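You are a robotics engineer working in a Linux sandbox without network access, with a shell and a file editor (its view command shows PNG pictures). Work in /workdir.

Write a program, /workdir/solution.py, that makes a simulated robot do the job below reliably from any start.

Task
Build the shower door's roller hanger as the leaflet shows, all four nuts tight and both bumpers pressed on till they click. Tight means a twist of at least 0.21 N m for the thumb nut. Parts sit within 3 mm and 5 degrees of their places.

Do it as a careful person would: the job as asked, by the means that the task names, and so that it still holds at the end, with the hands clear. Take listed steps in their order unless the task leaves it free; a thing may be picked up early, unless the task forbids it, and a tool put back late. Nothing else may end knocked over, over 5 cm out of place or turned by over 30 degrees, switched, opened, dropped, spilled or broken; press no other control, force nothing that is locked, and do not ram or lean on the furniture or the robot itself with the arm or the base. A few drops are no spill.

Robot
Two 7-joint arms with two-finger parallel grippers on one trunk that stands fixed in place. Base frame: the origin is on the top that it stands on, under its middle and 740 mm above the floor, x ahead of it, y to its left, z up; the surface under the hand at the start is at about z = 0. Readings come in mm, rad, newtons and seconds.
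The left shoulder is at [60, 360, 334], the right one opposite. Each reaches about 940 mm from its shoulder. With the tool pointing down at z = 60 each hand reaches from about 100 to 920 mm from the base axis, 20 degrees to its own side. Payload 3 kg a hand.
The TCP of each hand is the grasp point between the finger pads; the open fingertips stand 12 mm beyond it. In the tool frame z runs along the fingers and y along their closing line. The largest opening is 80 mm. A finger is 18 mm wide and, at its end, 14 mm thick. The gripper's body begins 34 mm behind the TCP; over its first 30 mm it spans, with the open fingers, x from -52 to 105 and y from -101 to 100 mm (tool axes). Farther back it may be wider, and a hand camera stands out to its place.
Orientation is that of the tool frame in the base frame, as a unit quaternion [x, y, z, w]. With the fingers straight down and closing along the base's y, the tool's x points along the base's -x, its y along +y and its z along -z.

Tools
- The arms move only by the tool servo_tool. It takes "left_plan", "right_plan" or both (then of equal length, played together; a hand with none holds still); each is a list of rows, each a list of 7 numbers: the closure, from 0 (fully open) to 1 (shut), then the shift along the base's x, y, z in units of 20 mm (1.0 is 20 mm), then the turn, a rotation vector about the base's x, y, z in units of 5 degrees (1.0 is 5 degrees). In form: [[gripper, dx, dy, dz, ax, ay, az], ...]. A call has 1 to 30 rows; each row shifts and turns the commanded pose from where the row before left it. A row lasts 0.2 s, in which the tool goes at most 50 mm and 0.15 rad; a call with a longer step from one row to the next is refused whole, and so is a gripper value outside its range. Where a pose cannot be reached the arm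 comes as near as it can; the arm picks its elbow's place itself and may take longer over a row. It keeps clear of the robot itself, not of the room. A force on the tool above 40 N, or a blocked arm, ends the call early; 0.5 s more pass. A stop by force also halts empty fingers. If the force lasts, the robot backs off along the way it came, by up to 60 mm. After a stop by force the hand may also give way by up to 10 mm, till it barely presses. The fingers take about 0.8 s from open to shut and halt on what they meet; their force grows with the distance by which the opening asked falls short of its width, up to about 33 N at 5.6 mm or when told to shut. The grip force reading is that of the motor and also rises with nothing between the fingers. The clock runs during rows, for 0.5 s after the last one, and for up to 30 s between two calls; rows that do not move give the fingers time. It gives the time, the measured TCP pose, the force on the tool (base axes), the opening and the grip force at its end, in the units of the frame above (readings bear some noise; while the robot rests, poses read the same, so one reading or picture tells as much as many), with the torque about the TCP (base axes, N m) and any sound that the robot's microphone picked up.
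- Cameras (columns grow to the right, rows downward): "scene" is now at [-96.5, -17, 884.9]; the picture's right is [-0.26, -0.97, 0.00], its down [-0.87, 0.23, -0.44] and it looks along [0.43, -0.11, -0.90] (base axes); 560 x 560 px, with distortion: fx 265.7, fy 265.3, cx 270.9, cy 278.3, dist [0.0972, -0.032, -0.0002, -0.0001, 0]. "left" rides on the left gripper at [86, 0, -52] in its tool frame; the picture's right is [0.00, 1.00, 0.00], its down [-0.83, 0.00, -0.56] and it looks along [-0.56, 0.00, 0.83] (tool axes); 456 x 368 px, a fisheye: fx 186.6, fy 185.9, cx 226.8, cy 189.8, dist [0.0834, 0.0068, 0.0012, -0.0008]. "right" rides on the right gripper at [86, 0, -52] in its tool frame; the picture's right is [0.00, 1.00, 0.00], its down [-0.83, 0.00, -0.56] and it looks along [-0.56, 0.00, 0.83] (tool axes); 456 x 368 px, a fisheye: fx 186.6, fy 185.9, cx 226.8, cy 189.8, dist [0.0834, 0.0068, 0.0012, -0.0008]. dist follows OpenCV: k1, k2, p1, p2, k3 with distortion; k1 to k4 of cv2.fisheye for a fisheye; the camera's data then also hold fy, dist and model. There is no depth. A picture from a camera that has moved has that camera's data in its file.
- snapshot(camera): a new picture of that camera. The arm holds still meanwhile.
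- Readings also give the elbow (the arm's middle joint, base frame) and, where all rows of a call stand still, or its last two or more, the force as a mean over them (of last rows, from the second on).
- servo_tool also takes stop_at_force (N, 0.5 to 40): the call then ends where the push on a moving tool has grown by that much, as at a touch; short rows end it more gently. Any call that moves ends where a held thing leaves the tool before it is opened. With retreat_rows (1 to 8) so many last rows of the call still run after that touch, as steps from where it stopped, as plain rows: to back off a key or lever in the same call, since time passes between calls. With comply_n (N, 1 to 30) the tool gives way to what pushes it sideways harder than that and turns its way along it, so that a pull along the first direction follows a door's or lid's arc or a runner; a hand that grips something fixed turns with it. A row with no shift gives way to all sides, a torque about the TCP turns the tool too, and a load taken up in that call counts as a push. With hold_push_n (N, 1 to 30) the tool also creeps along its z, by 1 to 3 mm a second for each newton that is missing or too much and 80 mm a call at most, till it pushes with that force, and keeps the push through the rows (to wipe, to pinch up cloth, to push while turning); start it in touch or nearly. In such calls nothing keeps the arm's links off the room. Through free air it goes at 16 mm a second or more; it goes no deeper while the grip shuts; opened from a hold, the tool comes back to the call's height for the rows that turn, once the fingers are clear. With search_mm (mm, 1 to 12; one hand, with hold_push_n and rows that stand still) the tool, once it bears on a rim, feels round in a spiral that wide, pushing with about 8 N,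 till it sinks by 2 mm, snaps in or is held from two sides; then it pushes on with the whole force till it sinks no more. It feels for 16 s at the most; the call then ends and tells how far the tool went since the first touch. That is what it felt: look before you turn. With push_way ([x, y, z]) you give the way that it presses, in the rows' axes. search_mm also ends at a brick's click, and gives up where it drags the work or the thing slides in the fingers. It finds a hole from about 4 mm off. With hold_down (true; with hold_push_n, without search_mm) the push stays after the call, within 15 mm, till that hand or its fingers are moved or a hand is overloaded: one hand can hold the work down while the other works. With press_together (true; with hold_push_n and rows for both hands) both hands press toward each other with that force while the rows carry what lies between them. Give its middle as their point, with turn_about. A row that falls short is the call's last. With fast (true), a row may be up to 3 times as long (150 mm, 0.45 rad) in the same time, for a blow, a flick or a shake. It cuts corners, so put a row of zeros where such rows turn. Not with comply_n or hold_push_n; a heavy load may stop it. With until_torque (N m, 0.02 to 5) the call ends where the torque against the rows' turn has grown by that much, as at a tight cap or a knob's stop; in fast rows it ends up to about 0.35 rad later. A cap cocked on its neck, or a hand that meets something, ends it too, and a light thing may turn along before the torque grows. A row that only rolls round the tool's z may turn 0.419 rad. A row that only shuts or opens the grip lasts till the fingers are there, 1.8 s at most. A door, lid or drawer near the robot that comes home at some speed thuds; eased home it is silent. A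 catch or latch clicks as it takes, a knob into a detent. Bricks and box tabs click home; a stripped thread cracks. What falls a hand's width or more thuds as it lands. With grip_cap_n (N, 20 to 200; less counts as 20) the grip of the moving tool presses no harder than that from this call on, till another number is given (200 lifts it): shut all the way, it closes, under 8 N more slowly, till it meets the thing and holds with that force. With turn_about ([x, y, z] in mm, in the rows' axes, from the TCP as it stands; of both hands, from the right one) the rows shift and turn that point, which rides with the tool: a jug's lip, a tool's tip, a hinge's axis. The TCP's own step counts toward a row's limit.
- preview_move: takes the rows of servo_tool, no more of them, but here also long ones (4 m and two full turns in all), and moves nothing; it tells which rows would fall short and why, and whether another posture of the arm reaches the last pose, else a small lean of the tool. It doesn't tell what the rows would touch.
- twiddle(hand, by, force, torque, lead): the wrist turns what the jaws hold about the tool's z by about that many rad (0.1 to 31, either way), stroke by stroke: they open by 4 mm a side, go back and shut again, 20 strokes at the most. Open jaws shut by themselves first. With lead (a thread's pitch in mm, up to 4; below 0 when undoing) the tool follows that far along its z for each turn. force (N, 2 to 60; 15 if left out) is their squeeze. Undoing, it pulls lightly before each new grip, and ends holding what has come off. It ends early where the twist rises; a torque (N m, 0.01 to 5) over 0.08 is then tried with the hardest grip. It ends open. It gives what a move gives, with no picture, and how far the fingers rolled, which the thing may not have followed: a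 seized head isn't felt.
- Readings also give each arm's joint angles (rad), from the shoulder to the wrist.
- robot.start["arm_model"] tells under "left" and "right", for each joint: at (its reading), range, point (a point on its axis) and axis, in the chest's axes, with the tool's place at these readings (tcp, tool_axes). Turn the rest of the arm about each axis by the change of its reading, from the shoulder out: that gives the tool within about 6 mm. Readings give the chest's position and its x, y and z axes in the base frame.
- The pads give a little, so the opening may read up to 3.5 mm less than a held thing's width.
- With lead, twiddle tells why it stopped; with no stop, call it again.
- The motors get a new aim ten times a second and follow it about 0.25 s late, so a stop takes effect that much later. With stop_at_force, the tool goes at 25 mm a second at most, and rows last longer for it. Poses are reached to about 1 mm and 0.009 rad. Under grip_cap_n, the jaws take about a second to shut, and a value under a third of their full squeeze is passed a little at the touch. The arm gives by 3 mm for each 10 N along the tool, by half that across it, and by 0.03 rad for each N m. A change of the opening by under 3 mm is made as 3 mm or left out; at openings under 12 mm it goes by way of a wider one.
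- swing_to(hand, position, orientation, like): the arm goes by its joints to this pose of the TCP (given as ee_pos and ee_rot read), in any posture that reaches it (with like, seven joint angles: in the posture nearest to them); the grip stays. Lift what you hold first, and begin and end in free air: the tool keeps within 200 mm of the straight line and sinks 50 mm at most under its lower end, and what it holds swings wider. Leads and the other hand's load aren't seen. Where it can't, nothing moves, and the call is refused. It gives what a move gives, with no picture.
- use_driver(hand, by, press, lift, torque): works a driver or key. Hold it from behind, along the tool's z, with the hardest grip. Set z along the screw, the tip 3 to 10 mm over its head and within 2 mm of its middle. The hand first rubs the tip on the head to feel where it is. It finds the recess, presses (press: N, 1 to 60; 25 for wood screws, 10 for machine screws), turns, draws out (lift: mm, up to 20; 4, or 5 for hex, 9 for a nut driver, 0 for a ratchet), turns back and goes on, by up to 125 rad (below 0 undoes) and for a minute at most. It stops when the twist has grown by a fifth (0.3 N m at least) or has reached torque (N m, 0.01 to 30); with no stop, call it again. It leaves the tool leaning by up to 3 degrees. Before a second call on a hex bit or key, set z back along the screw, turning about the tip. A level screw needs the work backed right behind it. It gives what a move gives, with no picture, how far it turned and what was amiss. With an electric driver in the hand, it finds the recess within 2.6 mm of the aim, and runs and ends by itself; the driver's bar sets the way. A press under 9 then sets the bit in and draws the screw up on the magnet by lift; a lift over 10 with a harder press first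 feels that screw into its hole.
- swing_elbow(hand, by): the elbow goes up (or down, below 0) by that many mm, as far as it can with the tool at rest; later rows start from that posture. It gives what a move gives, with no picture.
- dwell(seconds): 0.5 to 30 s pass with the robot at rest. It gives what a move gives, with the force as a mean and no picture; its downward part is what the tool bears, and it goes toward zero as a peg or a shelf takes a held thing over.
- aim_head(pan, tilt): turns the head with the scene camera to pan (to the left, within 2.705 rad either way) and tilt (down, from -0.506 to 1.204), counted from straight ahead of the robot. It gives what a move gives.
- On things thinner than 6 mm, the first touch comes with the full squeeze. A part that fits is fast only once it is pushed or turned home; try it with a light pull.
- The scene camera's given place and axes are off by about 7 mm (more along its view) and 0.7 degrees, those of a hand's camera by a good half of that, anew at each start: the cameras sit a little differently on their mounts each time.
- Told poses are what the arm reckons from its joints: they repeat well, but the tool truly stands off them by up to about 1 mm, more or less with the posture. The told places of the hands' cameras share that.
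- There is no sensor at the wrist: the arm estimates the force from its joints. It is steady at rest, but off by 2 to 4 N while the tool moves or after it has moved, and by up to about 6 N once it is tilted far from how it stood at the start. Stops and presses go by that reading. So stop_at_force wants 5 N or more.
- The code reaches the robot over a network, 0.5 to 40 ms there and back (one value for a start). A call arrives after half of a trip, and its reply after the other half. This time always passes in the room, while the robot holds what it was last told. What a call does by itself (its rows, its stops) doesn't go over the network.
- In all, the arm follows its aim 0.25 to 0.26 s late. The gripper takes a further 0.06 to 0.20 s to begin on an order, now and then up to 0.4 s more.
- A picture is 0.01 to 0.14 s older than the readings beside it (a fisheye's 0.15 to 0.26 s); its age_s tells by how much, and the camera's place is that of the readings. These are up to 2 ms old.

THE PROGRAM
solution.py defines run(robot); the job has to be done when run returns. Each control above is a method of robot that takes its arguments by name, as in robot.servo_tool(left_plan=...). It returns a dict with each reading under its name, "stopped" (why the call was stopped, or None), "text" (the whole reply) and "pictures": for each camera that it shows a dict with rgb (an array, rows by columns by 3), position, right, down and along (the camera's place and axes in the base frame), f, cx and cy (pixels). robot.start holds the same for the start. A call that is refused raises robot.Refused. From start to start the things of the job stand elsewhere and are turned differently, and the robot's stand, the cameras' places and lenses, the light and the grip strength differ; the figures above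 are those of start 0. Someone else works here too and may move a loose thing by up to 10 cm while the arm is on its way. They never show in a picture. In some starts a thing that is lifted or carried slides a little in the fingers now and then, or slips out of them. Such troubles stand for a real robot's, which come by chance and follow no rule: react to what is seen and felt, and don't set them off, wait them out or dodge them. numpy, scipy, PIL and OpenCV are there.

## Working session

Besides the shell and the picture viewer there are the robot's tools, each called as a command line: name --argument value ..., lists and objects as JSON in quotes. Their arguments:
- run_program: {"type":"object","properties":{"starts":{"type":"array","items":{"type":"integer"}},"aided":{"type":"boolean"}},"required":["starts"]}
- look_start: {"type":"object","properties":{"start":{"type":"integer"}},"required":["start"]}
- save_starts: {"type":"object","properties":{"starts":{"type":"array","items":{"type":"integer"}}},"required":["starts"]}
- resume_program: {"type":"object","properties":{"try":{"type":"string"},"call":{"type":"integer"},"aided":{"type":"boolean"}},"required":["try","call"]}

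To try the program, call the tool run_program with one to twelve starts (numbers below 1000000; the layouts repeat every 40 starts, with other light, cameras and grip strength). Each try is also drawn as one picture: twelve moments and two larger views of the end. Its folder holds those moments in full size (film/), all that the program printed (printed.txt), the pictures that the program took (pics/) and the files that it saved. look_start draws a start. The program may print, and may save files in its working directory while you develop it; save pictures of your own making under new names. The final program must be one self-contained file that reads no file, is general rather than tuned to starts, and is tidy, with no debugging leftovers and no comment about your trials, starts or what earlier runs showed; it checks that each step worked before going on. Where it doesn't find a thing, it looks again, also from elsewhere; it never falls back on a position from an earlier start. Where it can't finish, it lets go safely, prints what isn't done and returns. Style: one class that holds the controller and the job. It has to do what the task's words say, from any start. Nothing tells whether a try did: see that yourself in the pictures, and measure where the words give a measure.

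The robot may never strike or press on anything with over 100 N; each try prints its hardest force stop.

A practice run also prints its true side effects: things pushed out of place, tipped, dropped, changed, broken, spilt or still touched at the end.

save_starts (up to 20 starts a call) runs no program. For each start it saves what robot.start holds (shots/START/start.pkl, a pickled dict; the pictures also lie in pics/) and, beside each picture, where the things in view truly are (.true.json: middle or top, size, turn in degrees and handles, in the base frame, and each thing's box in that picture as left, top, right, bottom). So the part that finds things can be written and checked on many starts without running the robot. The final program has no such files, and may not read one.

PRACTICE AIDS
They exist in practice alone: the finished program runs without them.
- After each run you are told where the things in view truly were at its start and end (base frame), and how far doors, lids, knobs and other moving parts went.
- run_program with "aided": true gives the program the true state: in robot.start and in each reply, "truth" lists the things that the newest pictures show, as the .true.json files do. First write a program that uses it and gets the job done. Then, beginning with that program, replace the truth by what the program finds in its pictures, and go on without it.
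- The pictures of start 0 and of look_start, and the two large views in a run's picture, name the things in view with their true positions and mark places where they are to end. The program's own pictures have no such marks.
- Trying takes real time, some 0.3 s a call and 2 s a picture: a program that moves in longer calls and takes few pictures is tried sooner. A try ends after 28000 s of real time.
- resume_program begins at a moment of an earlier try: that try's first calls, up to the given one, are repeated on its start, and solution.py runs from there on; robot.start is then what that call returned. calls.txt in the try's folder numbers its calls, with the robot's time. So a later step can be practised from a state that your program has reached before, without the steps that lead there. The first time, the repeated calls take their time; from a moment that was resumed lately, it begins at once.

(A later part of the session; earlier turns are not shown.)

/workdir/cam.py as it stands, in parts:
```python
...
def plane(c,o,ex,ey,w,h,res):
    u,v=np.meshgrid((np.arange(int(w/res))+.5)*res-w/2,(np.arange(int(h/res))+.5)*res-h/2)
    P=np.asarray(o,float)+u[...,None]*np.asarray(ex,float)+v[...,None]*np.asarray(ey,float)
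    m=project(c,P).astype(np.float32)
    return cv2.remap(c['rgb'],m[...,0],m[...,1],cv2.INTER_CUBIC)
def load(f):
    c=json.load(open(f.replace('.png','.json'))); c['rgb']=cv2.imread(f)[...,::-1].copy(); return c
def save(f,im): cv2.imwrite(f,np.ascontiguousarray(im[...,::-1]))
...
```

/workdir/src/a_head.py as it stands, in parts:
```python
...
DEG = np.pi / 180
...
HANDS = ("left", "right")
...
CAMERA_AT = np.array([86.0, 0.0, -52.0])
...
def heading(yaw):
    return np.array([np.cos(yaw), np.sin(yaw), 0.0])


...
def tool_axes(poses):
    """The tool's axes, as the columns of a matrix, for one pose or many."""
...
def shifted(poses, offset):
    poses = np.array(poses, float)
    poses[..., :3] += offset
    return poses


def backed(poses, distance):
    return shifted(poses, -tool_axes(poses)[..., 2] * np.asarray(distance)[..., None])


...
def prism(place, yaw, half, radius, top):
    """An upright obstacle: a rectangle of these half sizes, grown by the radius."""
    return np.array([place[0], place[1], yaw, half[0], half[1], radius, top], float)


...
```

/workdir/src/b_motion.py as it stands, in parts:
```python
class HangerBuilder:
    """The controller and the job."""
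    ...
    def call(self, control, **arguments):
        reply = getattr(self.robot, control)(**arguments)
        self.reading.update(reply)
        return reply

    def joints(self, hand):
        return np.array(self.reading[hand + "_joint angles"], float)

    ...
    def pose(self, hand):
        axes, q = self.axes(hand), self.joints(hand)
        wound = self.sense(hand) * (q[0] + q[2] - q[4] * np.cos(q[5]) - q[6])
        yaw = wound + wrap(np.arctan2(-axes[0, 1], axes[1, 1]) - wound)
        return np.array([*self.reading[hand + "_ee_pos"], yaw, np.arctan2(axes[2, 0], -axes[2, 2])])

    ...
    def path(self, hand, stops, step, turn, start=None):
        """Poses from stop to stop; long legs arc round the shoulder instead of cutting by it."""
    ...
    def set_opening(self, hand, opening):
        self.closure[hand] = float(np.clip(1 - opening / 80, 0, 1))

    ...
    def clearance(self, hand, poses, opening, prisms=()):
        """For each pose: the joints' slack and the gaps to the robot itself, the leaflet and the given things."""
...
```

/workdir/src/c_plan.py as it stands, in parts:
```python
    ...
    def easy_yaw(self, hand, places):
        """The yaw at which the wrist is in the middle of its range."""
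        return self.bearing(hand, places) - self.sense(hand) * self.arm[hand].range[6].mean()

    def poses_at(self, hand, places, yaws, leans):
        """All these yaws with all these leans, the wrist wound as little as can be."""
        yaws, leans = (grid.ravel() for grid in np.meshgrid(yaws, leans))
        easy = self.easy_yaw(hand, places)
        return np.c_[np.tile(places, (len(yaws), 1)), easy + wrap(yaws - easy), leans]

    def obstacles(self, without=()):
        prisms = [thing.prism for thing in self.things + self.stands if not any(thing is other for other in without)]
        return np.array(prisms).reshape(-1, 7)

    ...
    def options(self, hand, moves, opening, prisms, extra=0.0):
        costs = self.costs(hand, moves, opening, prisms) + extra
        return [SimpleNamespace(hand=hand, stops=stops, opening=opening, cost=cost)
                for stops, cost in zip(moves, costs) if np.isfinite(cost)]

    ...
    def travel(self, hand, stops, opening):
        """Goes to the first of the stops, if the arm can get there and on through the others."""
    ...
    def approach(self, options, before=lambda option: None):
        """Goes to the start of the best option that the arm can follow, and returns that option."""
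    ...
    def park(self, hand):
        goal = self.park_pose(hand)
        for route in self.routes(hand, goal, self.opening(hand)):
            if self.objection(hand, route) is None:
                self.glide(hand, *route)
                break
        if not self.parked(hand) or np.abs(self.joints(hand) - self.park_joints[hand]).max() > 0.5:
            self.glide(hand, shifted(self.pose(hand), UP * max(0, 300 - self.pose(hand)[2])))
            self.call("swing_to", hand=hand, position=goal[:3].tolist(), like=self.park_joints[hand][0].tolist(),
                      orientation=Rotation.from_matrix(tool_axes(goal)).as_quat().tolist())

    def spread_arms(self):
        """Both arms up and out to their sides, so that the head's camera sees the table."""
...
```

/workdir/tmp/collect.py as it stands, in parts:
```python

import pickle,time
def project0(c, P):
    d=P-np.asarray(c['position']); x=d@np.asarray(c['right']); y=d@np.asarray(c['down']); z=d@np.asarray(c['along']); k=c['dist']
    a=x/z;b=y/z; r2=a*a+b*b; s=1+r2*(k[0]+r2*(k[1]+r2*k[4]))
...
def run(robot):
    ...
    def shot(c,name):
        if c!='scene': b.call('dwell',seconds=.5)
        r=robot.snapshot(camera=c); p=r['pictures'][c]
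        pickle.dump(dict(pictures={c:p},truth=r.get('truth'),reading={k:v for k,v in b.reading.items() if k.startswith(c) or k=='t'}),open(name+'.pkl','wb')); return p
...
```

View /workdir/tmp/a.png

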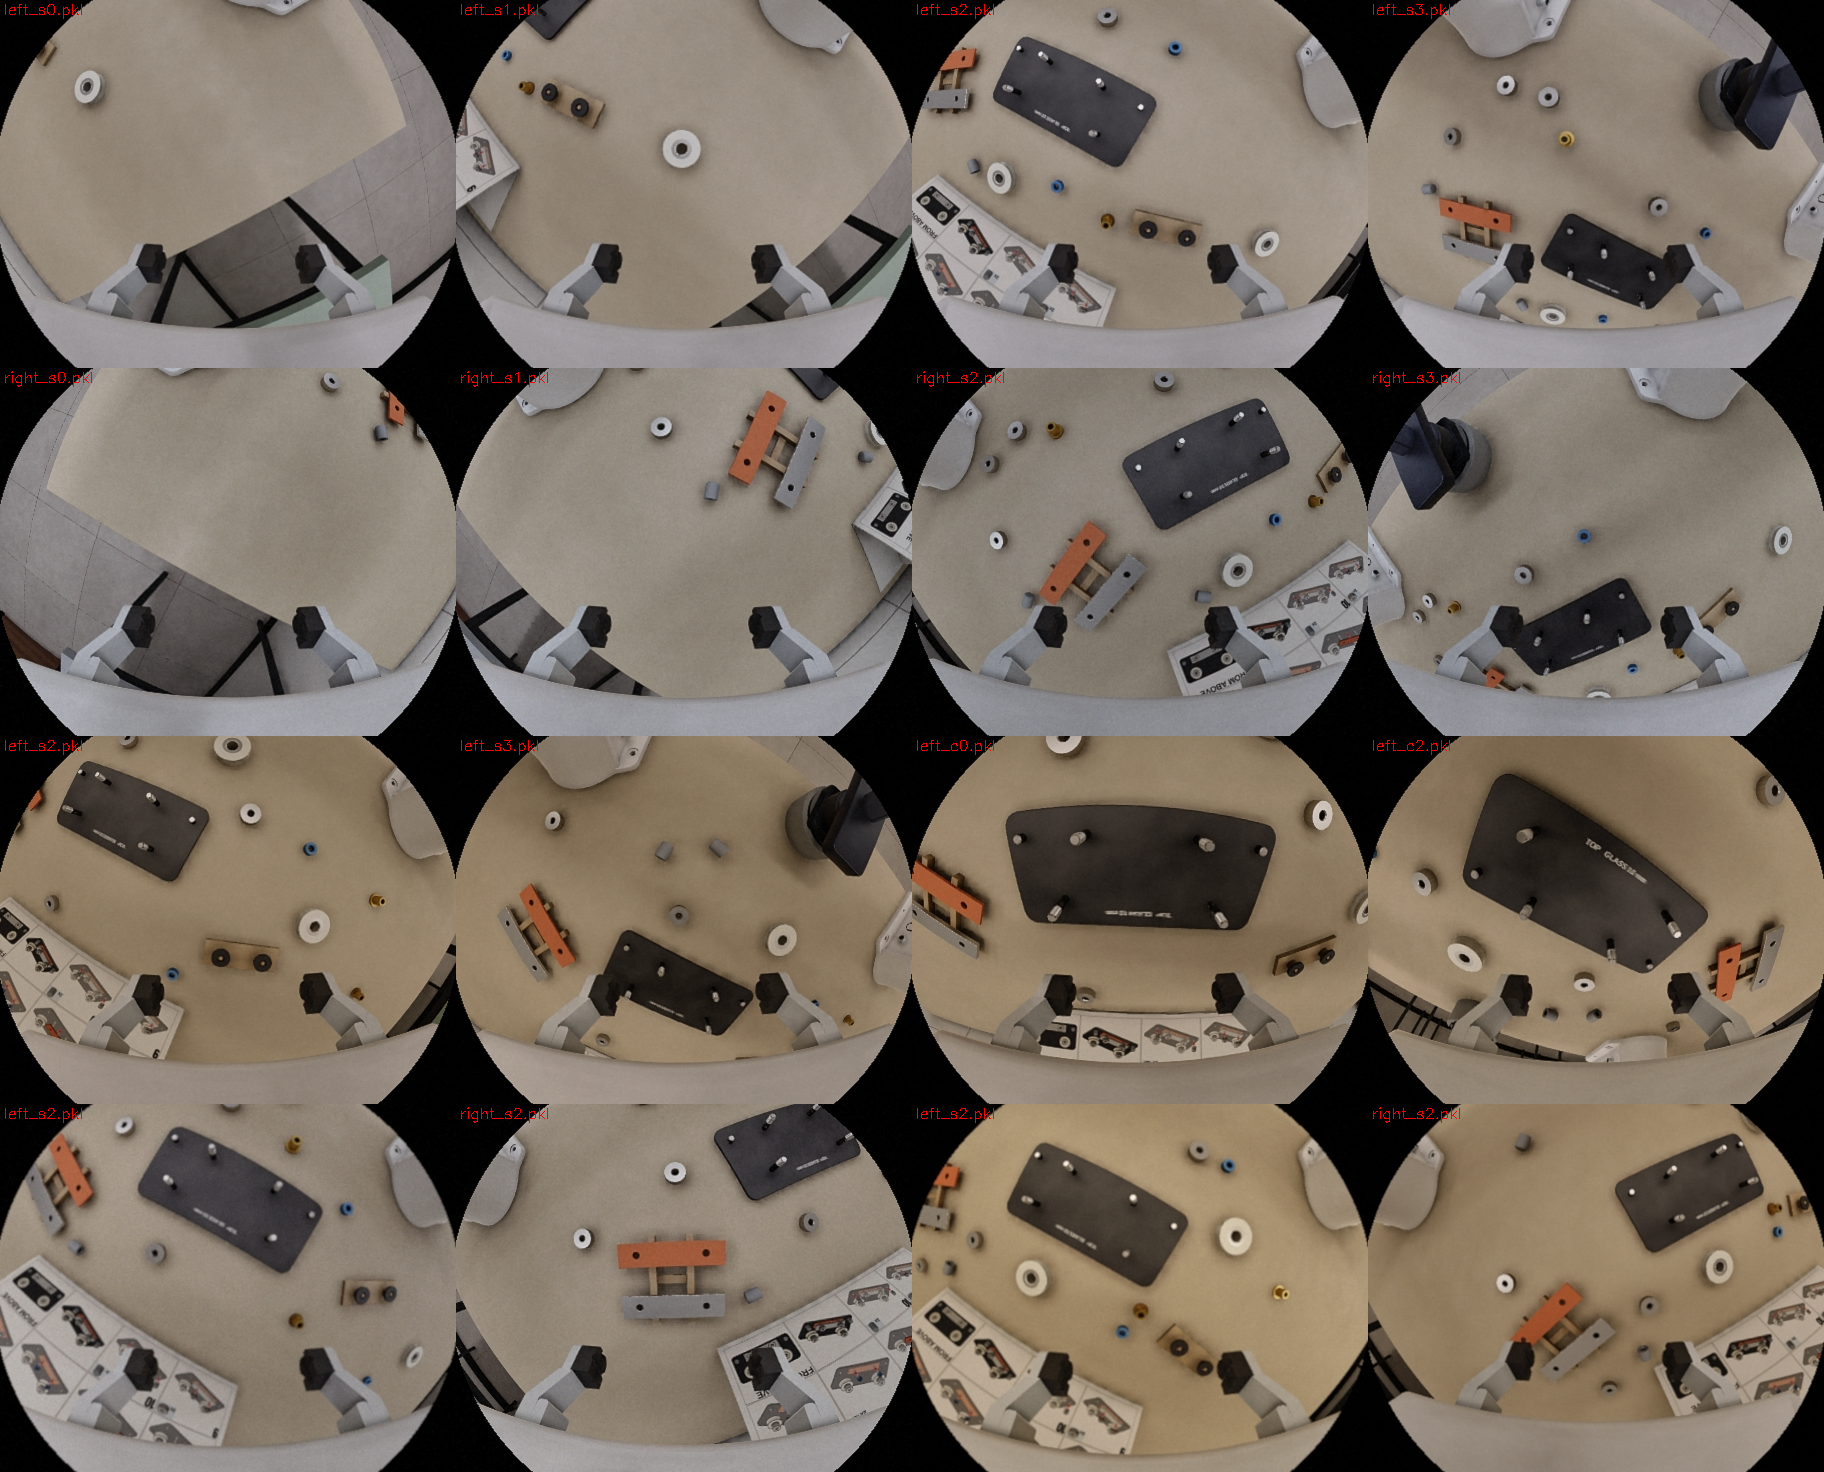

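```bash
cd /workdir; cat > tmp/feat.py <<'E'
import sys; sys.path.insert(0,'/workdir')
from cam import *
rows=[]
for f in ['runs/012_start5/scene','runs/012_start18/scene','runs/012_start5/left_s3','runs/012_start3/left_s2']:
    c=list(pickle.load(open(f+'.pkl','rb'))['pictures'].values())[0]
    im=plane(c,(330,0,8),(0,-1,0),(-1,0,0),1100,900,1.8).astype(np.float32)
    lg=np.log(cv2.GaussianBlur(im,(0,0),1)+8); ref=np.median(lg[200:380,150:450].reshape(-1,3),0); d=lg-ref
    L=d.mean(2); W=d[...,0]-d[...,2]; G=d[...,1]-(d[...,0]+d[...,2])/2
    print(f,ref[0]-ref[2],np.exp(ref))
    g=lambda a,s:np.repeat(np.clip(128+a*s,0,255)[...,None],3,2)
    rows.append(np.hstack([im,g(L,200),g(W,400)]))
save('tmp/a.png',np.vstack(rows).clip(0,255).astype(np.uint8))
E
python3 tmp/feat.py
```

```text
runs/012_start5/scene 0.1939416 [171.11134 156.58372 140.94543]
runs/012_start18/scene 0.28094482 [124.59643 115.30987  94.07902]
runs/012_start5/left_s3 0.19050789 [147.3274  135.06847 121.77186]
runs/012_start3/left_s2 0.22249985 [141.23729  124.59696  113.062584]
```

View /workdir/tmp/a.png

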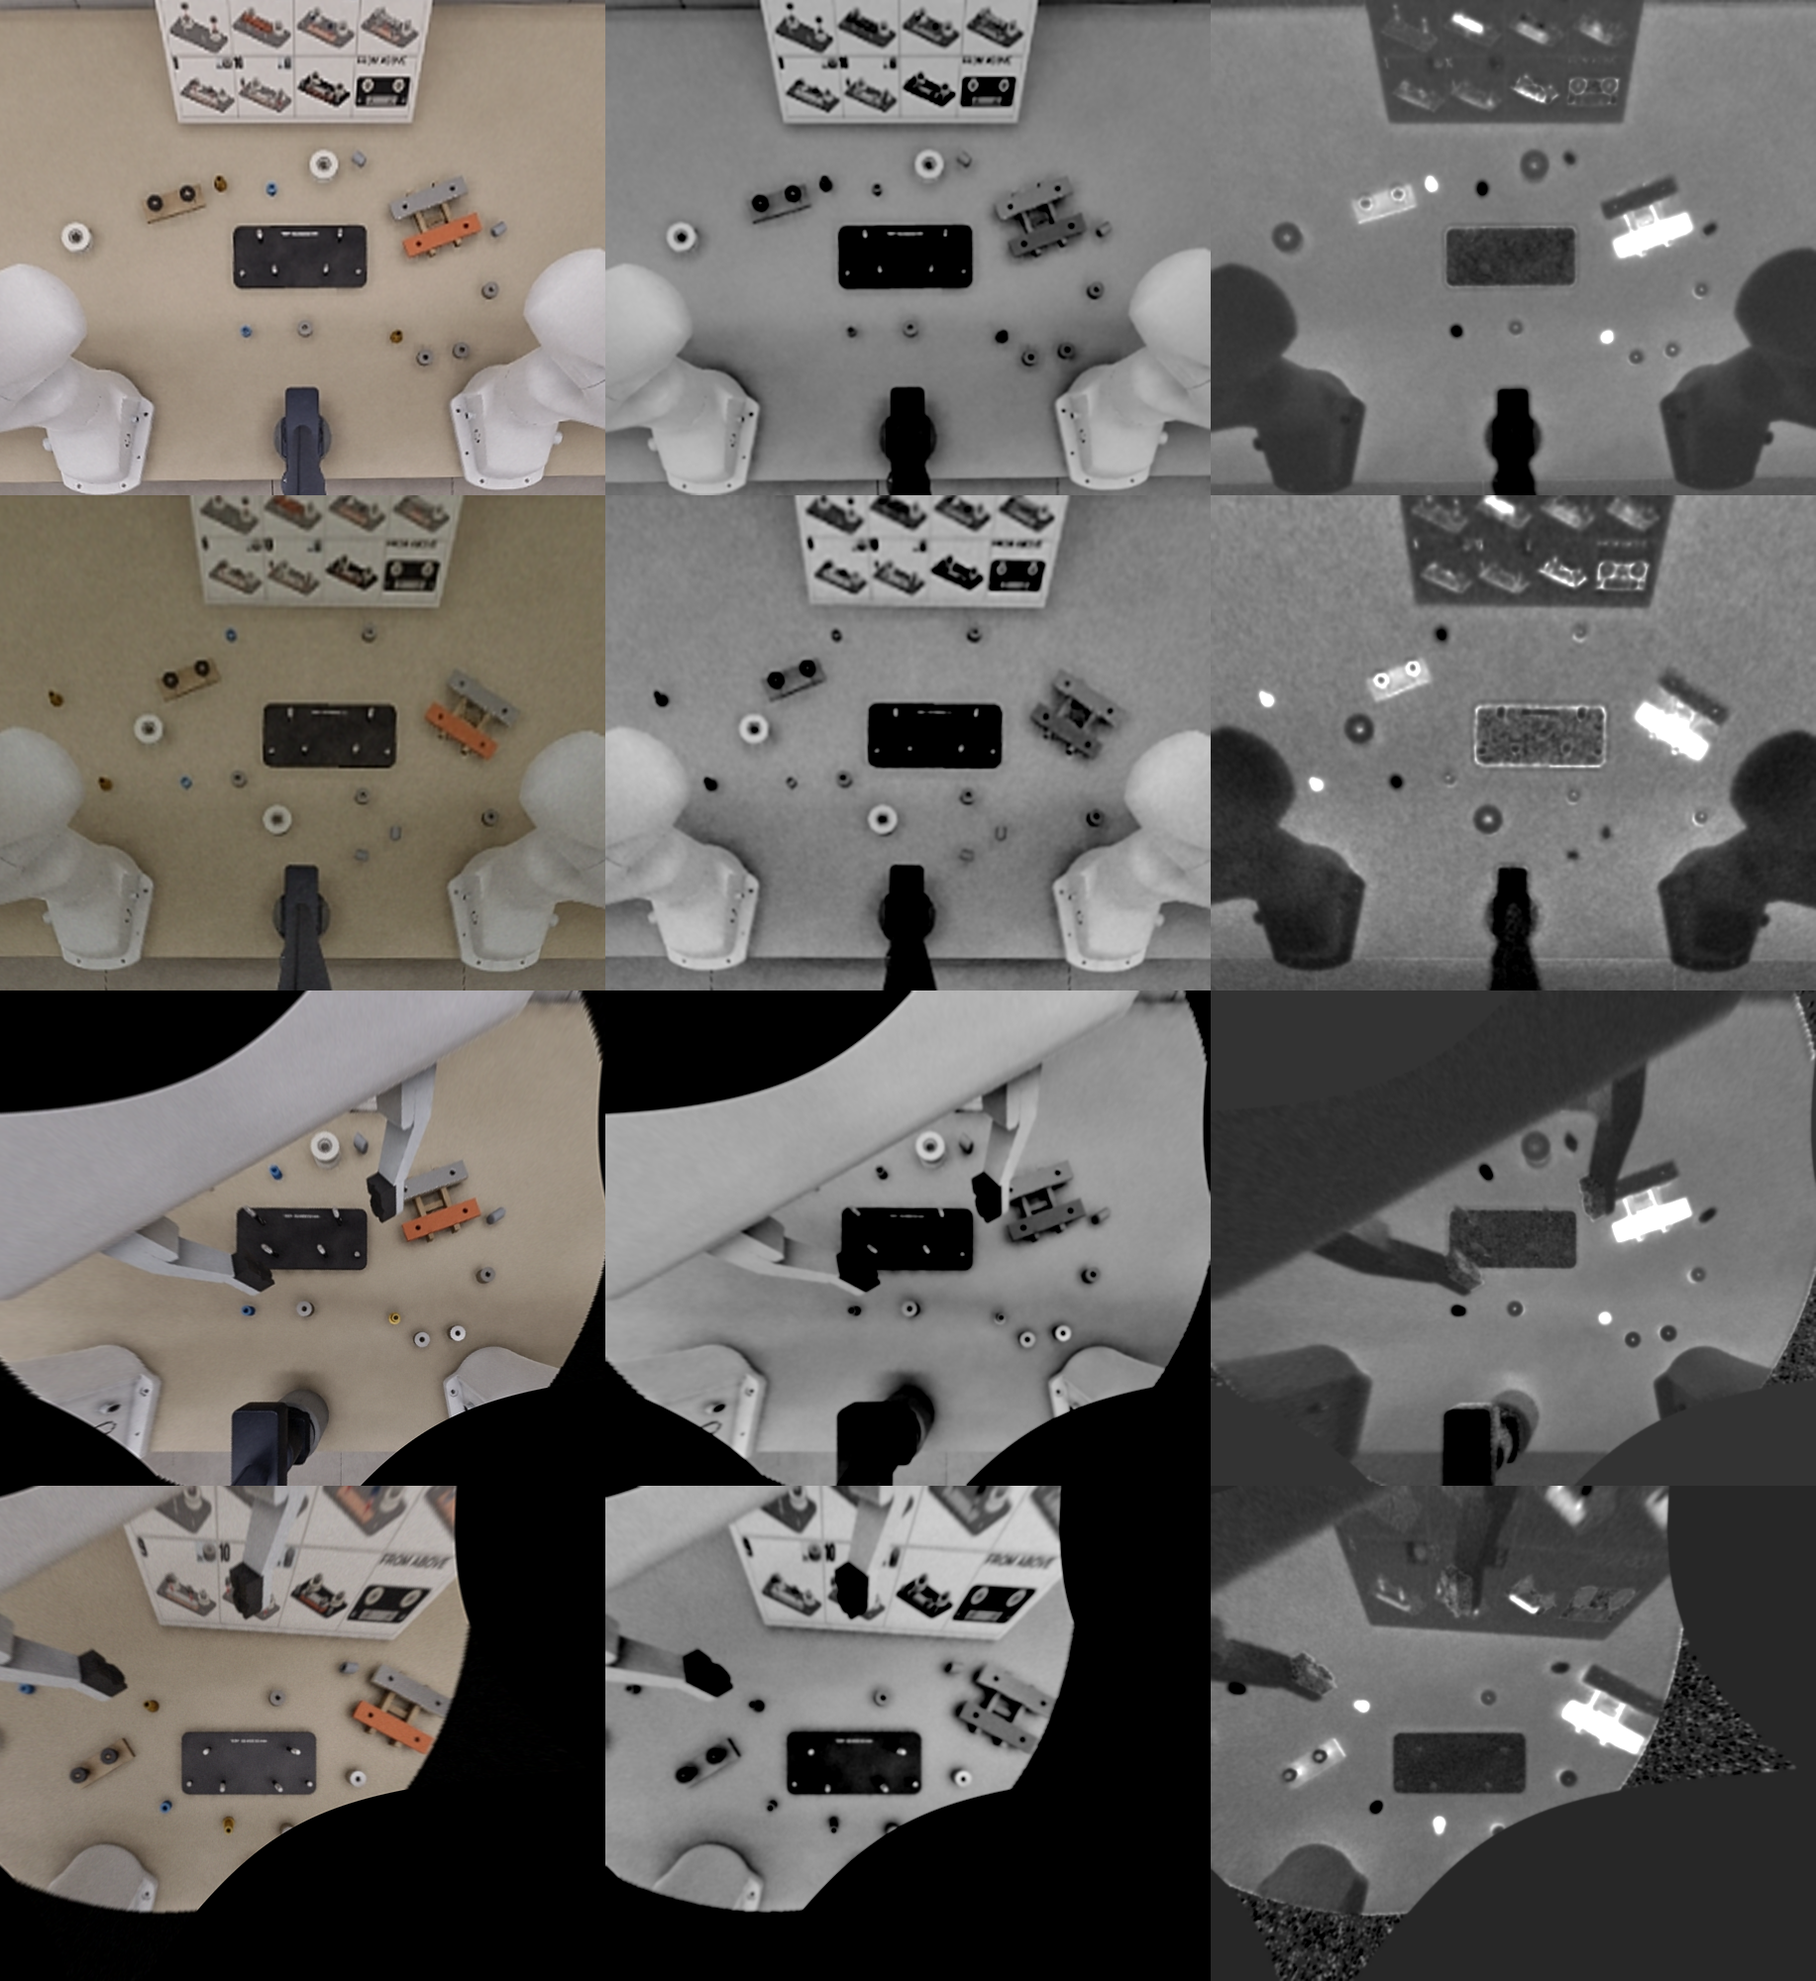

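```bash
cd /workdir; cat > src/a2_vision.py <<'E'


def project(view, points):
    x, y, z = np.moveaxis((np.asarray(points, float) - view.place) @ view.axes, -1, 0)
    k = view.dist
    if view.fisheye:
        radius = np.maximum(np.hypot(x, y), 1e-9)
        angle = np.arctan2(radius, z)
        scale = angle * np.polyval([*k[3::-1], 1], angle ** 2) / radius
        u, v = x * scale, y * scale
    else:
        x, y = x / np.maximum(z, 1), y / np.maximum(z, 1)
        square = x * x + y * y
        scale = np.polyval([k[4], k[1], k[0], 1], np.minimum(square, 2.5))
        u = x * scale + 2 * k[2] * x * y + k[3] * (square + 2 * x * x)
        v = y * scale + 2 * k[3] * x * y + k[2] * (square + 2 * y * y)
    return np.stack([u, v], -1) * view.focus + view.middle


def sample(image, pixels, how=cv2.INTER_LINEAR):
    flat = pixels.reshape(-1, pixels.shape[-2], 2).astype(np.float32)
    return cv2.remap(image, flat, None, how).reshape(pixels.shape[:-1] + image.shape[2:])


def remounted(view, error):
    """The view with its camera shifted (mm) and turned (0.01 rad) in its own axes."""
    return SimpleNamespace(**{**vars(view), "place": view.told_place + view.told_axes @ error[:3],
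                              "axes": view.told_axes @ Rotation.from_rotvec(error[3:] / 100).as_matrix()})


def make_view(picture):
    axes = Rotation.from_matrix(np.column_stack([picture[key] for key in ("right", "down", "along")])).as_matrix()
    rgb = cv2.GaussianBlur(np.asarray(picture["rgb"], np.float32), (0, 0), 0.7)
    return SimpleNamespace(told_place=np.array(picture["position"], float), told_axes=axes,
                           fisheye=picture.get("model") == "fisheye", dist=np.array(picture.get("dist", np.zeros(5))),
                           focus=np.array([picture["f"], picture.get("fy", picture["f"])]),
                           middle=np.array([picture["cx"], picture["cy"]]), log=np.log(rgb + 8))


def box_kernel(half, band, yaw, step):
    """Rewards a rectangle that stands out from a band round it."""
    reach = int(np.hypot(*(np.array(half) + band)) / step)
    x, y = np.mgrid[-reach:reach + 1, -reach:reach + 1] * step
    outside = np.maximum(np.abs(x * np.cos(yaw) + y * np.sin(yaw)) - half[0],
                         np.abs(y * np.cos(yaw) - x * np.sin(yaw)) - half[1])
    inner, outer = outside < 0, (outside > 0) & (outside < band)
    return (inner / inner.sum() - outer / outer.sum()).astype(np.float32) / 2
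E
cat > tmp/t2.py <<'E'
import sys,pickle,time; sys.path.insert(0,'tmp'); sys.path.insert(0,'.')
from mod import *
import json
def find(pic):
    v=remounted(make_view(pic),np.zeros(6)); step=4
    X,Y=np.mgrid[-100:800:step,-600:600:step]; P=np.stack([X,Y,0*X+8],-1)
    lg=sample(v.log,project(v,P)); d=lg-np.median(lg[50:130,50:250].reshape(-1,3),0)
    L=d.mean(2); W=d[...,0]-d[...,2]
    cool=np.clip(-W/0.06-1,-1,1).astype(np.float32); best=(-9,)
    for yaw in np.arange(-24,25,2)*DEG:
        k=box_kernel((40,212),24,yaw,step); r=k.shape[0]//2; x,y=np.mgrid[-r:r+1,-r:r+1]*step; k[x*np.cos(yaw)+y*np.sin(yaw)>20]=0
        s=cv2.filter2D(cool,-1,k); s[X<420]=-9; i=np.unravel_index(s.argmax(),s.shape)
        best=max(best,(s[i],X[i]-40*np.cos(yaw),Y[i]-40*np.sin(yaw),yaw))
    return np.array(best[1:]),best[0]
if __name__=='__main__':
  for i in range(40):
    s=pickle.load(open(f'shots/{i}/start.pkl','rb')); (x,y,yaw),sc=find(s['pictures']['scene'])
    T=[(t['centre'],t['yaw']+90) for c in('scene','left','right') for t in json.load(open(f'shots/{i}/pics/000_{c}.true.json'))['things'] if t['name']=='leaflet']
    print(i,round(sc,2),round(x+97*np.cos(yaw)),round(y+97*np.sin(yaw)),round(yaw/DEG),T[:1])
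E
cat src/a_head.py src/a2_vision.py src/b_motion.py src/c_plan.py > tmp/mod.py; time python3 tmp/t2.py
```

```text
0 0.49 649 8 0 []
1 0.55 661 164 0 []
2 0.45 609 124 0 [([621.0, 127.0, 133.0], 2.0)]
3 0.51 813 552 0 []
4 0.49 581 100 0 [([582.0, 95.0, 133.0], -2.0)]
5 0.53 653 12 0 []
6 0.48 637 -28 0 []
7 0.53 665 52 0 []
8 0.49 645 32 0 []
9 0.45 657 74 -2 [([664.0, 62.0, 133.0], -2.0)]
10 0.53 853 -364 0 []
11 0.51 649 -20 0 []
12 0.53 825 -512 0 []
13 0.5 621 180 0 []
14 0.46 661 44 4 []
15 0.47 657 -48 0 []
16 0.44 649 -176 -4 []
17 0.5 641 -32 0 []
18 0.46 673 -36 0 []
19 0.49 681 -60 0 []
20 0.46 608 -48 8 [([616.0, -61.0, 133.0], 8.0)]
21 0.49 673 128 0 []
22 0.29 853 -4 0 []
23 0.49 633 74 6 []
24 0.47 645 -40 0 []
25 0.44 645 -78 -6 []
26 0.52 845 184 0 []
27 0.49 665 64 0 []
28 0.53 825 572 0 []
29 0.46 673 -40 0 []
30 0.54 661 80 0 [([672.0, 65.0, 133.0], -2.0)]
31 0.51 689 -24 0 []
32 0.52 853 568 0 []
33 0.43 649 90 -6 [([628.0, 102.0, 133.0], -6.0)]
34 0.47 677 44 0 []
35 0.53 669 -36 0 []
36 0.49 661 -28 0 []
37 0.5 657 124 0 []
38 0.47 693 -212 0 []
39 0.54 649 284 0 []
real	0m5.109s
user	0m5.076s
sys	0m0.152s
```

```bash
cd /workdir; cat > tmp/t2.py <<'E'
import sys,pickle,time; sys.path.insert(0,'tmp'); sys.path.insert(0,'.')
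from mod import *
import json
def boxes_kernel(boxes,yaw,step):
    reach=int(max(np.hypot(abs(x)+a,abs(y)+b) for x,y,a,b,_ in boxes)/step)+1
    gx,gy=np.mgrid[-reach:reach+1,-reach:reach+1]*step; u=gx*np.cos(yaw)+gy*np.sin(yaw); v=gy*np.cos(yaw)-gx*np.sin(yaw)
    k=0
    for x,y,a,b,w in boxes:
        m=np.clip((a-np.abs(u-x))/step+.5,0,1)*np.clip((b-np.abs(v-y))/step+.5,0,1); k=k+w*m/m.sum()
    return k.astype(np.float32)
def find(pic):
    v=remounted(make_view(pic),np.zeros(6)); step=4
    X,Y=np.mgrid[-100:800:step,-700:700:step]; P=np.stack([X,Y,0*X+8],-1)
    lg=sample(v.log,project(v,P)); d=lg-np.median(lg[50:130,70:270].reshape(-1,3),0)
    L=d.mean(2); W=d[...,0]-d[...,2]
    cool=np.clip(-W/0.06-1,-1,1).astype(np.float32); best=(-9,)
    for yaw in np.arange(-24,25,1.5)*DEG:
        k=boxes_kernel([(12,0,12,210,.3),(40,0,40,210,.2),(-12,0,12,210,-.3),(25,230,25,15,-.1),(25,-230,25,15,-.1)],yaw,step)
        s=cv2.filter2D(cool,-1,k); s[X<380]=-9; i=np.unravel_index(s.argmax(),s.shape)
        best=max(best,(s[i],X[i],Y[i],yaw))
    return np.array(best[1:]),best[0]
if __name__=='__main__':
  for i in range(40):
    s=pickle.load(open(f'shots/{i}/start.pkl','rb')); (x,y,yaw),sc=find(s['pictures']['scene'])
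    T=[(t['centre'],t['yaw']+90) for c in('scene','left','right') for t in json.load(open(f'shots/{i}/pics/000_{c}.true.json'))['things'] if t['name']=='leaflet']
    print(i,round(sc,2),round(x+97*np.cos(yaw)),round(y+97*np.sin(yaw)),round(yaw/DEG),T[:1])
E
time python3 tmp/t2.py | paste - -
```

```text
0 0.84 649 9 -2 []	1 0.85 661 161 -2 []
2 0.82 617 129 3 [([621.0, 127.0, 133.0], 2.0)]	3 0.84 597 60 -4 []
4 0.84 585 101 -2 [([582.0, 95.0, 133.0], -2.0)]	5 0.84 653 12 0 []
6 0.82 641 -29 2 []	7 0.84 669 52 0 []
8 0.84 649 33 -2 []	9 0.79 661 79 -3 [([664.0, 62.0, 133.0], -2.0)]
10 0.84 629 119 2 []	11 0.84 649 -20 0 []
12 0.87 589 23 2 []	13 0.83 621 179 2 []
14 0.81 665 44 4 []	15 0.8 657 -48 0 []
16 0.82 653 -177 -3 []	17 0.85 641 -33 2 []
18 0.79 673 -35 -2 []	19 0.83 685 -57 2 []
20 0.83 612 -45 9 [([616.0, -61.0, 133.0], 8.0)]	21 0.82 677 129 -2 []
22 0.42 481 -167 -24 []	23 0.84 636 73 7 []
24 0.79 649 -41 2 []	25 0.81 644 -78 -6 []
26 0.83 624 -286 -6 []	27 0.8 669 64 0 []
28 0.84 621 -4 0 []	29 0.8 673 -40 0 []
30 0.85 661 81 -2 [([672.0, 65.0, 133.0], -2.0)]	31 0.84 693 -25 2 []
32 0.87 633 -1 -3 []	33 0.76 652 90 -6 [([628.0, 102.0, 133.0], -6.0)]
34 0.79 681 44 0 []	35 0.83 669 -39 -2 []
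36 0.8 665 -28 0 []	37 0.8 657 124 0 []
38 0.8 693 -215 -2 []	39 0.85 653 285 -2 []
real	0m7.094s
user	0m7.067s
sys	0m0.148s
```

```bash
cd /workdir; python3 - <<'E'
s=open('src/c_plan.py').read()
s=s.replace("np.abs(self.joints(hand) - self.park_joints[hand]).max() > 0.5","np.abs(self.joints(hand)[[2, 4]]).max() > 1.0")
open('src/c_plan.py','w').write(s)
t=open('tmp/t2.py').read(); t=t[t.index('def boxes_kernel'):t.index("if __name__")]
open('tmp/collect.py','w').write('''
import pickle,time
'''+t+'''
DIM={'axle bush':(11,20,20,15),'door roller':(25,16,14,50),'thick washer':(13.5,23,29,27),'thumb nut':(14,12,14,28),'pane sleeve':(9,10,13,18),'end bumper':(11,18,14,18),'gasket strip':(16,16,23,32),'clamp bar':(16,18,22,32)}
def run(robot):
    b=HangerBuilder(robot); b.spread_arms()
    b.call('aim_head',pan=0,tilt=1.15); T={}
    def shot(c,name,**k):
        if c!='scene': b.call('dwell',seconds=.5)
        r=robot.snapshot(camera=c); p=r['pictures'][c]
        for t in r['truth']:
            for key in [key for key in T if key[0]==t['name'] and np.hypot(key[1]-t['centre'][0],key[2]-t['centre'][1])<15]: del T[key]
            T[(t['name'],*t['centre'][:2])]=t
        pickle.dump(dict(pictures={c:p},truth=r.get('truth'),reading={k:v for k,v in b.reading.items() if k.startswith(c) or k=='t'},**k),open(name+'.pkl','wb')); return p
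    c=shot('scene','scene'); v=remounted(make_view(c),np.zeros(6))
    X,Y=np.meshgrid(np.arange(150,450,2.),np.arange(-400,450,2.),indexing='ij')
    g=sample(v.log,project(v,np.stack([X,Y,0*X+8],-1))).mean(2); g=cv2.boxFilter(g,-1,(120,56)); i=np.unravel_index(g.argmin(),g.shape); plate=np.array([X[i],Y[i]])
    b.leaflet,sc=find(c); print('plate',plate,'leaflet',b.leaflet.round(2),round(float(sc),2))
    none=np.zeros((0,7)); log=[]
    ob=b.objection
    def objection(hand,stops):
        r=ob(hand,stops); g=b.clearance(hand,np.array(stops[-2:]),80 if not hasattr(b,'op') else b.op)
        log.append((hand,np.array(stops),r,g.robot,g.slack,b.joints(hand),b.pose(hand))); return r
    b.objection=objection
    for hand in HANDS:
        side=1 if hand=='left' else -1
        def look(place,name):
            P=b.poses_at(hand,place,np.arange(24)*15*DEG,[20*DEG]); P=shifted(P,-tool_axes(P)@CAMERA_AT)
            o=b.approach(b.options(hand,P[:,None],80,none,0.3*np.abs(P[:,3]-b.pose(hand)[3])))
            if o: shot(hand,hand+'_'+name)
            else: print('no view',hand,name)
        look((230,side*560,260),'s0'); look((400,side*370,260),'s1'); look((380,side*120,260),'s2'); look((170,-side*130,260),'s3')
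        e=b.easy_yaw(hand,plate)
        for k,(dy,back) in enumerate([(-side*-1.3,0),(0,-40),(-side*1.3,0)]):
            P=np.array([*plate,110,e+dy+side*.5,0]); P=shifted(P,heading(P[3])*(20-back))
            ok=b.travel(hand,[P],80)
            if ok: shot(hand,f'{hand}_c{k}')
            else: print('no cal',hand,k)
    b.stands=[SimpleNamespace(prism=prism(plate,0,(56,120),3,8))]+[SimpleNamespace(prism=prism(plate+[x,s*y],0,(0,0),8,z)) for x,y,z in((26,70,44),(-34,45,39),(-34,103,18)) for s in(1,-1)]
    for t in T.values():
        if t['name'] in DIM:
            r,top,gz,w=DIM[t['name']]; half=(54,0) if t['size'][0]>100 else (0,0)
            b.things.append(SimpleNamespace(t=t,prism=prism(t['centre'],t['yaw']*DEG,half,r,top)))
    for n,th in enumerate(sorted(b.things,key=lambda th:th.t['centre'][1])):
        t=th.t; r,top,gz,w=DIM[t['name']]; op=min(80,w+16); b.op=op; log0=len(log); t0=time.process_time()
        yaws=np.arange(24)*15*DEG if t['name'] not in('end bumper','gasket strip','clamp bar') else t['yaw']*DEG+np.array([0,np.pi])
        if t['name']=='end bumper': yaws=yaws[[n%2]]
        for leans in([0],[15,-15,30,-30,45]):
            opts=[]
            for hand in HANDS:
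                P=b.poses_at(hand,[*t['centre'][:2],gz],yaws,np.array(leans)*DEG); P[:,2]=np.where(P[:,4]==0,gz,max(gz,16))
                opts+=b.options(hand,np.stack([backed(P,45),P],1),op,b.obstacles([th]),2*np.abs(P[:,4])+.2*np.abs(P[:,3]-b.pose(hand)[3]))
            o=b.approach(opts,lambda o:b.set_opening(o.hand,op))
            if o: break
        print(t['name'],t['centre'][:2],len(opts),'prev',len(log)-log0,None if o is None else (o.hand,(o.stops[0][3:]/DEG).round(),round(o.cost,1)),'cpu',round(time.process_time()-t0,1))
        if o: shot(o.hand,'part%d'%n,target=t)
    pickle.dump((log,list(T.values())),open('log.pkl','wb'))
''')
E
cat src/a_head.py src/a2_vision.py src/b_motion.py src/c_plan.py tmp/collect.py > solution.py; python3 -c "import solution"
```

```text
(no output)
```

run_program --starts '[52,68,45,59,58,62,40,78,66,44,51,56]' --aided true

```text
start 52: the program ran to its end; ended at 170 s after 135 calls; force stops 0; side effects: none; picture: runs/013_start52/film.png
truly, at the start (base frame, mm): gasket strip middle [343.0, -189.0, 14.0], turned -68.0 degrees; clamp bar middle [408.0, -163.0, 15.0], turned -68.0 degrees; axle bush middle [446.0, 283.0, 10.0], turned 19.0 degrees; door roller middle [161.0, -81.0, 8.0], turned 72.0 degrees; thick washer middle [336.0, 316.0, 21.0], turned -64.0 degrees; pane sleeve middle [253.0, 400.0, 5.0], turned -134.0 degrees; axle bush middle [485.0, 454.0, 10.0], turned -152.0 degrees; door roller middle [441.0, 374.0, 8.0], turned 46.0 degrees; thick washer middle [362.0, 262.0, 21.0], turned -64.0 degrees; pane sleeve middle [228.0, 280.0, 5.0], turned 152.0 degrees; thumb nut middle [259.0, -366.0, 6.0], turned 125.0 degrees; end bumper middle [260.0, -260.0, 9.0], turned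 47.0 degrees; thumb nut middle [42.0, -250.0, 6.0], turned -129.0 degrees; thumb nut middle [432.0, -302.0, 6.0], turned -43.0 degrees; end bumper middle [247.0, -105.0, 9.0], turned -86.0 degrees; leaflet middle [595.0, 37.0, 133.0], turned -88.0 degrees
truly, at the end (base frame, mm): gasket strip middle [343.0, -189.0, 14.0], turned -68.0 degrees; clamp bar middle [408.0, -163.0, 15.0], turned -68.0 degrees; axle bush middle [446.0, 283.0, 10.0], turned 19.0 degrees; door roller middle [161.0, -81.0, 8.0], turned 72.0 degrees; thick washer middle [336.0, 316.0, 21.0], turned -64.0 degrees; axle bush middle [485.0, 454.0, 10.0], turned -152.0 degrees; door roller middle [441.0, 374.0, 8.0], turned 46.0 degrees; thick washer middle [362.0, 262.0, 21.0], turned -64.0 degrees; pane sleeve middle [228.0, 280.0, 5.0], turned 152.0 degrees; thumb nut middle [259.0, -366.0, 6.0], turned 125.0 degrees; thumb nut middle [93.0, 2.0, 6.0], turned -66.0 degrees; end bumper middle [260.0, -260.0, 9.0], turned 47.0 degrees; thumb nut middle [42.0, -250.0, 6.0], turned -129.0 degrees; thumb nut middle [432.0, -302.0, 6.0], turned -43.0 degrees; end bumper middle [247.0, -105.0, 9.0], turned -86.0 degrees; peg block middle [349.0, 289.0, 12.0], turned -64.0 degrees
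plate [288.  52.] leaflet [5.04e+02 3.60e+01 3.00e-02] 0.83
thumb nut [259.0, -366.0] 60 prev 2 ('left', array([15., 30.]), np.float64(2.4)) cpu 0.4
thumb nut [432.0, -302.0] 43 prev 1 ('left', array([0., 0.]), np.float64(0.4)) cpu 0.0
end bumper [260.0, -260.0] 5 prev 1 ('left', array([47., 30.]), np.float64(1.8)) cpu 0.0
thumb nut [42.0, -250.0] 0 prev 0 None cpu 0.1
gasket strip [343.0, -189.0] 4 prev 1 ('left', array([-68.,   0.]), np.float64(0.5)) cpu 0.0
clamp bar [408.0, -163.0] 4 prev 1 ('left', array([-68.,   0.]), np.float64(0.6)) cpu 0.0
end bumper [247.0, -105.0] 1 prev 1 ('left', array([-86.,   0.]), np.float64(0.2)) cpu 0.0
door roller [161.0, -81.0] 20 prev 1 ('left', array([-90.,   0.]), np.float64(3.6)) cpu 0.0
thumb nut [93.0, 2.0] 6 prev 1 ('left', array([-180.,  -30.]), np.float64(7.5)) cpu 0.2
thick washer [362.0, 262.0] 43 prev 2 ('right', array([0., 0.]), np.float64(1.3)) cpu 0.1
pane sleeve [228.0, 280.0] 19 prev 1 ('right', array([30.,  0.]), np.float64(4.3)) cpu 0.0
axle bush [446.0, 283.0] 24 prev 1 ('right', array([0., 0.]), np.float64(1.0)) cpu 0.0
thick washer [336.0, 316.0] 22 prev 1 ('right', array([60.,  0.]), np.float64(1.1)) cpu 0.0
door roller [441.0, 374.0] 21 prev 2 ('left', array([0., 0.]), np.float64(2.1)) cpu 0.1
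pane sleeve [253.0, 400.0] 46 prev 1 ('left', array([ 0., 45.]), np.float64(2.7)) cpu 0.2
axle bush [485.0, 454.0] 21 prev 1 ('left', array([-0.,  0.]), np.float64(0.1)) cpu 0.0

start 68: the program ran to its end; ended at 153 s after 129 calls; force stops 0; side effects: none; picture: runs/013_start68/film.png
truly, at the start (base frame, mm): gasket strip middle [339.0, -271.0, 14.0], turned -80.0 degrees; clamp bar middle [407.0, -259.0, 15.0], turned -80.0 degrees; axle bush middle [500.0, 242.0, 10.0], turned 112.0 degrees; door roller middle [96.0, 213.0, 8.0], turned -101.0 degrees; thick washer middle [366.0, 223.0, 21.0], turned -122.0 degrees; axle bush middle [459.0, 297.0, 10.0], turned -96.0 degrees; door roller middle [283.0, 418.0, 8.0], turned -180.0 degrees; thick washer middle [335.0, 172.0, 21.0], turned -122.0 degrees; pane sleeve middle [444.0, 74.0, 5.0], turned 33.0 degrees; thumb nut middle [375.0, 85.0, 6.0], turned 122.0 degrees; thumb nut middle [482.0, -181.0, 6.0], turned -164.0 degrees; end bumper middle [448.0, -127.0, 9.0], turned 64.0 degrees; thumb nut middle [162.0, -84.0, 6.0], turned -4.0 degrees; thumb nut middle [489.0, -278.0, 6.0], turned 71.0 degrees; end bumper middle [100.0, -248.0, 9.0], turned 136.0 degrees; plate rest middle [373.0, -265.0, 6.0], turned -80.0 degrees
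truly, at the end (base frame, mm): gasket strip middle [339.0, -271.0, 14.0], turned -80.0 degrees; clamp bar middle [407.0, -259.0, 15.0], turned -80.0 degrees; axle bush middle [500.0, 242.0, 10.0], turned 112.0 degrees; door roller middle [96.0, 213.0, 8.0], turned -101.0 degrees; thick washer middle [366.0, 223.0, 21.0], turned -122.0 degrees; pane sleeve middle [136.0, 123.0, 5.0], turned -27.0 degrees; axle bush middle [459.0, 297.0, 10.0], turned -96.0 degrees; door roller middle [283.0, 418.0, 8.0], turned -180.0 degrees; thick washer middle [335.0, 172.0, 21.0], turned -122.0 degrees; pane sleeve middle [444.0, 74.0, 5.0], turned 33.0 degrees; thumb nut middle [375.0, 85.0, 6.0], turned 122.0 degrees; thumb nut middle [482.0, -181.0, 6.0], turned -164.0 degrees; end bumper middle [448.0, -127.0, 9.0], turned 64.0 degrees; thumb nut middle [162.0, -84.0, 6.0], turned -4.0 degrees; thumb nut middle [489.0, -278.0, 6.0], turned 71.0 degrees; end bumper middle [100.0, -248.0, 9.0], turned 136.0 degrees
plate [278.   4.] leaflet [5.24e+02 8.00e+00 3.00e-02] 0.84
thumb nut [489.0, -278.0] 31 prev 1 ('right', array([90.,  0.]), np.float64(0.4)) cpu 0.1
gasket strip [339.0, -271.0] 2 prev 2 ('left', array([-80.,   0.]), np.float64(1.3)) cpu 0.1
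clamp bar [407.0, -259.0] 4 prev 1 ('left', array([-80.,   0.]), np.float64(0.1)) cpu 0.0
end bumper [100.0, -248.0] 0 prev 0 None cpu 0.0
thumb nut [482.0, -181.0] 10 prev 1 ('left', array([0., 0.]), np.float64(1.7)) cpu 0.0
end bumper [448.0, -127.0] 1 prev 1 ('left', array([-116.,    0.]), np.float64(2.3)) cpu 0.0
thumb nut [162.0, -84.0] 21 prev 1 ('left', array([-90.,   0.]), np.float64(3.6)) cpu 0.0
pane sleeve [444.0, 74.0] 30 prev 1 ('left', array([-15.,   0.]), np.float64(0.5)) cpu 0.0
thumb nut [375.0, 85.0] 42 prev 1 ('left', array([-15.,   0.]), np.float64(0.4)) cpu 0.0
pane sleeve [136.0, 123.0] 22 prev 2 ('right', array([-15.,   0.]), np.float64(5.5)) cpu 0.1
thick washer [335.0, 172.0] 43 prev 1 ('right', array([0., 0.]), np.float64(0.4)) cpu 0.0
door roller [96.0, 213.0] 21 prev 1 ('right', array([120., -15.]), np.float64(3.7)) cpu 0.2
thick washer [366.0, 223.0] 43 prev 1 ('right', array([120.,   0.]), np.float64(0.0)) cpu 0.0
axle bush [500.0, 242.0] 24 prev 1 ('right', array([120.,  15.]), np.float64(2.1)) cpu 0.1
axle bush [459.0, 297.0] 39 prev 1 ('right', array([105.,   0.]), np.float64(0.1)) cpu 0.0
door roller [283.0, 418.0] 56 prev 1 ('right', array([-45.,  30.]), np.float64(2.6)) cpu 0.2

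start 45: the program ran to its end; ended at 180 s after 146 calls; force stops 0; side effects: none; picture: runs/013_start45/film.png
truly, at the start (base frame, mm): gasket strip middle [361.0, -254.0, 14.0], turned -70.0 degrees; clamp bar middle [427.0, -230.0, 15.0], turned -70.0 degrees; axle bush middle [184.0, -172.0, 10.0], turned 124.0 degrees; door roller middle [490.0, -44.0, 8.0], turned -15.0 degrees; thick washer middle [421.0, 256.0, 21.0], turned -74.0 degrees; pane sleeve middle [197.0, 99.0, 5.0], turned -56.0 degrees; axle bush middle [463.0, 142.0, 10.0], turned 91.0 degrees; door roller middle [365.0, 399.0, 8.0], turned 23.0 degrees; thick washer middle [437.0, 198.0, 21.0], turned -74.0 degrees; pane sleeve middle [453.0, 50.0, 5.0], turned -143.0 degrees; thumb nut middle [157.0, -286.0, 6.0], turned -55.0 degrees; thumb nut middle [200.0, -7.0, 6.0], turned -80.0 degrees; end bumper middle [503.0, -108.0, 9.0], turned -130.0 degrees; thumb nut middle [264.0, -341.0, 6.0], turned -47.0 degrees; thumb nut middle [145.0, -221.0, 6.0], turned -85.0 degrees; end bumper middle [372.0, -356.0, 9.0], turned 124.0 degrees
truly, at the end (base frame, mm): gasket strip middle [361.0, -254.0, 14.0], turned -70.0 degrees; clamp bar middle [427.0, -230.0, 15.0], turned -70.0 degrees; axle bush middle [184.0, -172.0, 10.0], turned 124.0 degrees; door roller middle [490.0, -44.0, 8.0], turned -15.0 degrees; thick washer middle [421.0, 256.0, 21.0], turned -74.0 degrees; pane sleeve middle [197.0, 99.0, 5.0], turned -56.0 degrees; axle bush middle [463.0, 142.0, 10.0], turned 91.0 degrees; door roller middle [365.0, 399.0, 8.0], turned 23.0 degrees; thick washer middle [437.0, 198.0, 21.0], turned -74.0 degrees; pane sleeve middle [453.0, 50.0, 5.0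], turned -143.0 degrees; thumb nut middle [157.0, -286.0, 6.0], turned -55.0 degrees; thumb nut middle [200.0, -7.0, 6.0], turned -80.0 degrees; end bumper middle [503.0, -108.0, 9.0], turned -130.0 degrees; thumb nut middle [264.0, -341.0, 6.0], turned -47.0 degrees; thumb nut middle [145.0, -221.0, 6.0], turned -85.0 degrees; end bumper middle [372.0, -356.0, 9.0], turned 124.0 degrees
plate [326. -12.] leaflet [560.  -8.   0.] 0.86
end bumper [372.0, -356.0] 2 prev 1 ('right', array([124.,   0.]), np.float64(3.0)) cpu 0.0
thumb nut [264.0, -341.0] 61 prev 2 ('left', array([15., 30.]), np.float64(2.4)) cpu 5.4
thumb nut [157.0, -286.0] 14 prev 15 None cpu 0.5
gasket strip [361.0, -254.0] 4 prev 1 ('left', array([-70.,   0.]), np.float64(1.3)) cpu 0.1
clamp bar [427.0, -230.0] 4 prev 1 ('left', array([-70.,   0.]), np.float64(0.1)) cpu 0.0
thumb nut [145.0, -221.0] 9 prev 1 ('left', array([-90.,   0.]), np.float64(3.8)) cpu 0.0
axle bush [184.0, -172.0] 21 prev 1 ('left', array([-90.,   0.]), np.float64(1.7)) cpu 0.0
end bumper [503.0, -108.0] 0 prev 0 None cpu 0.0
door roller [490.0, -44.0] 18 prev 1 ('left', array([-15.,   0.]), np.float64(0.5)) cpu 0.0
thumb nut [200.0, -7.0] 44 prev 1 ('left', array([-45.,   0.]), np.float64(1.2)) cpu 0.0
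pane sleeve [453.0, 50.0] 43 prev 1 ('left', array([-45.,   0.]), np.float64(0.1)) cpu 0.0
pane sleeve [197.0, 99.0] 21 prev 2 ('right', array([-15.,   0.]), np.float64(1.9)) cpu 0.1
axle bush [463.0, 142.0] 43 prev 1 ('right', array([15.,  0.]), np.float64(0.4)) cpu 0.0
thick washer [437.0, 198.0] 44 prev 1 ('right', array([45.,  0.]), np.float64(0.3)) cpu 0.0
thick washer [421.0, 256.0] 42 prev 1 ('right', array([45.,  0.]), np.float64(0.2)) cpu 0.0
door roller [365.0, 399.0] 22 prev 2 ('left', array([-0.,  0.]), np.float64(3.8)) cpu 0.1

start 59: the program ran to its end; ended at 173 s after 193 calls; force stops 0; side effects: none; picture: runs/013_start59/film.png
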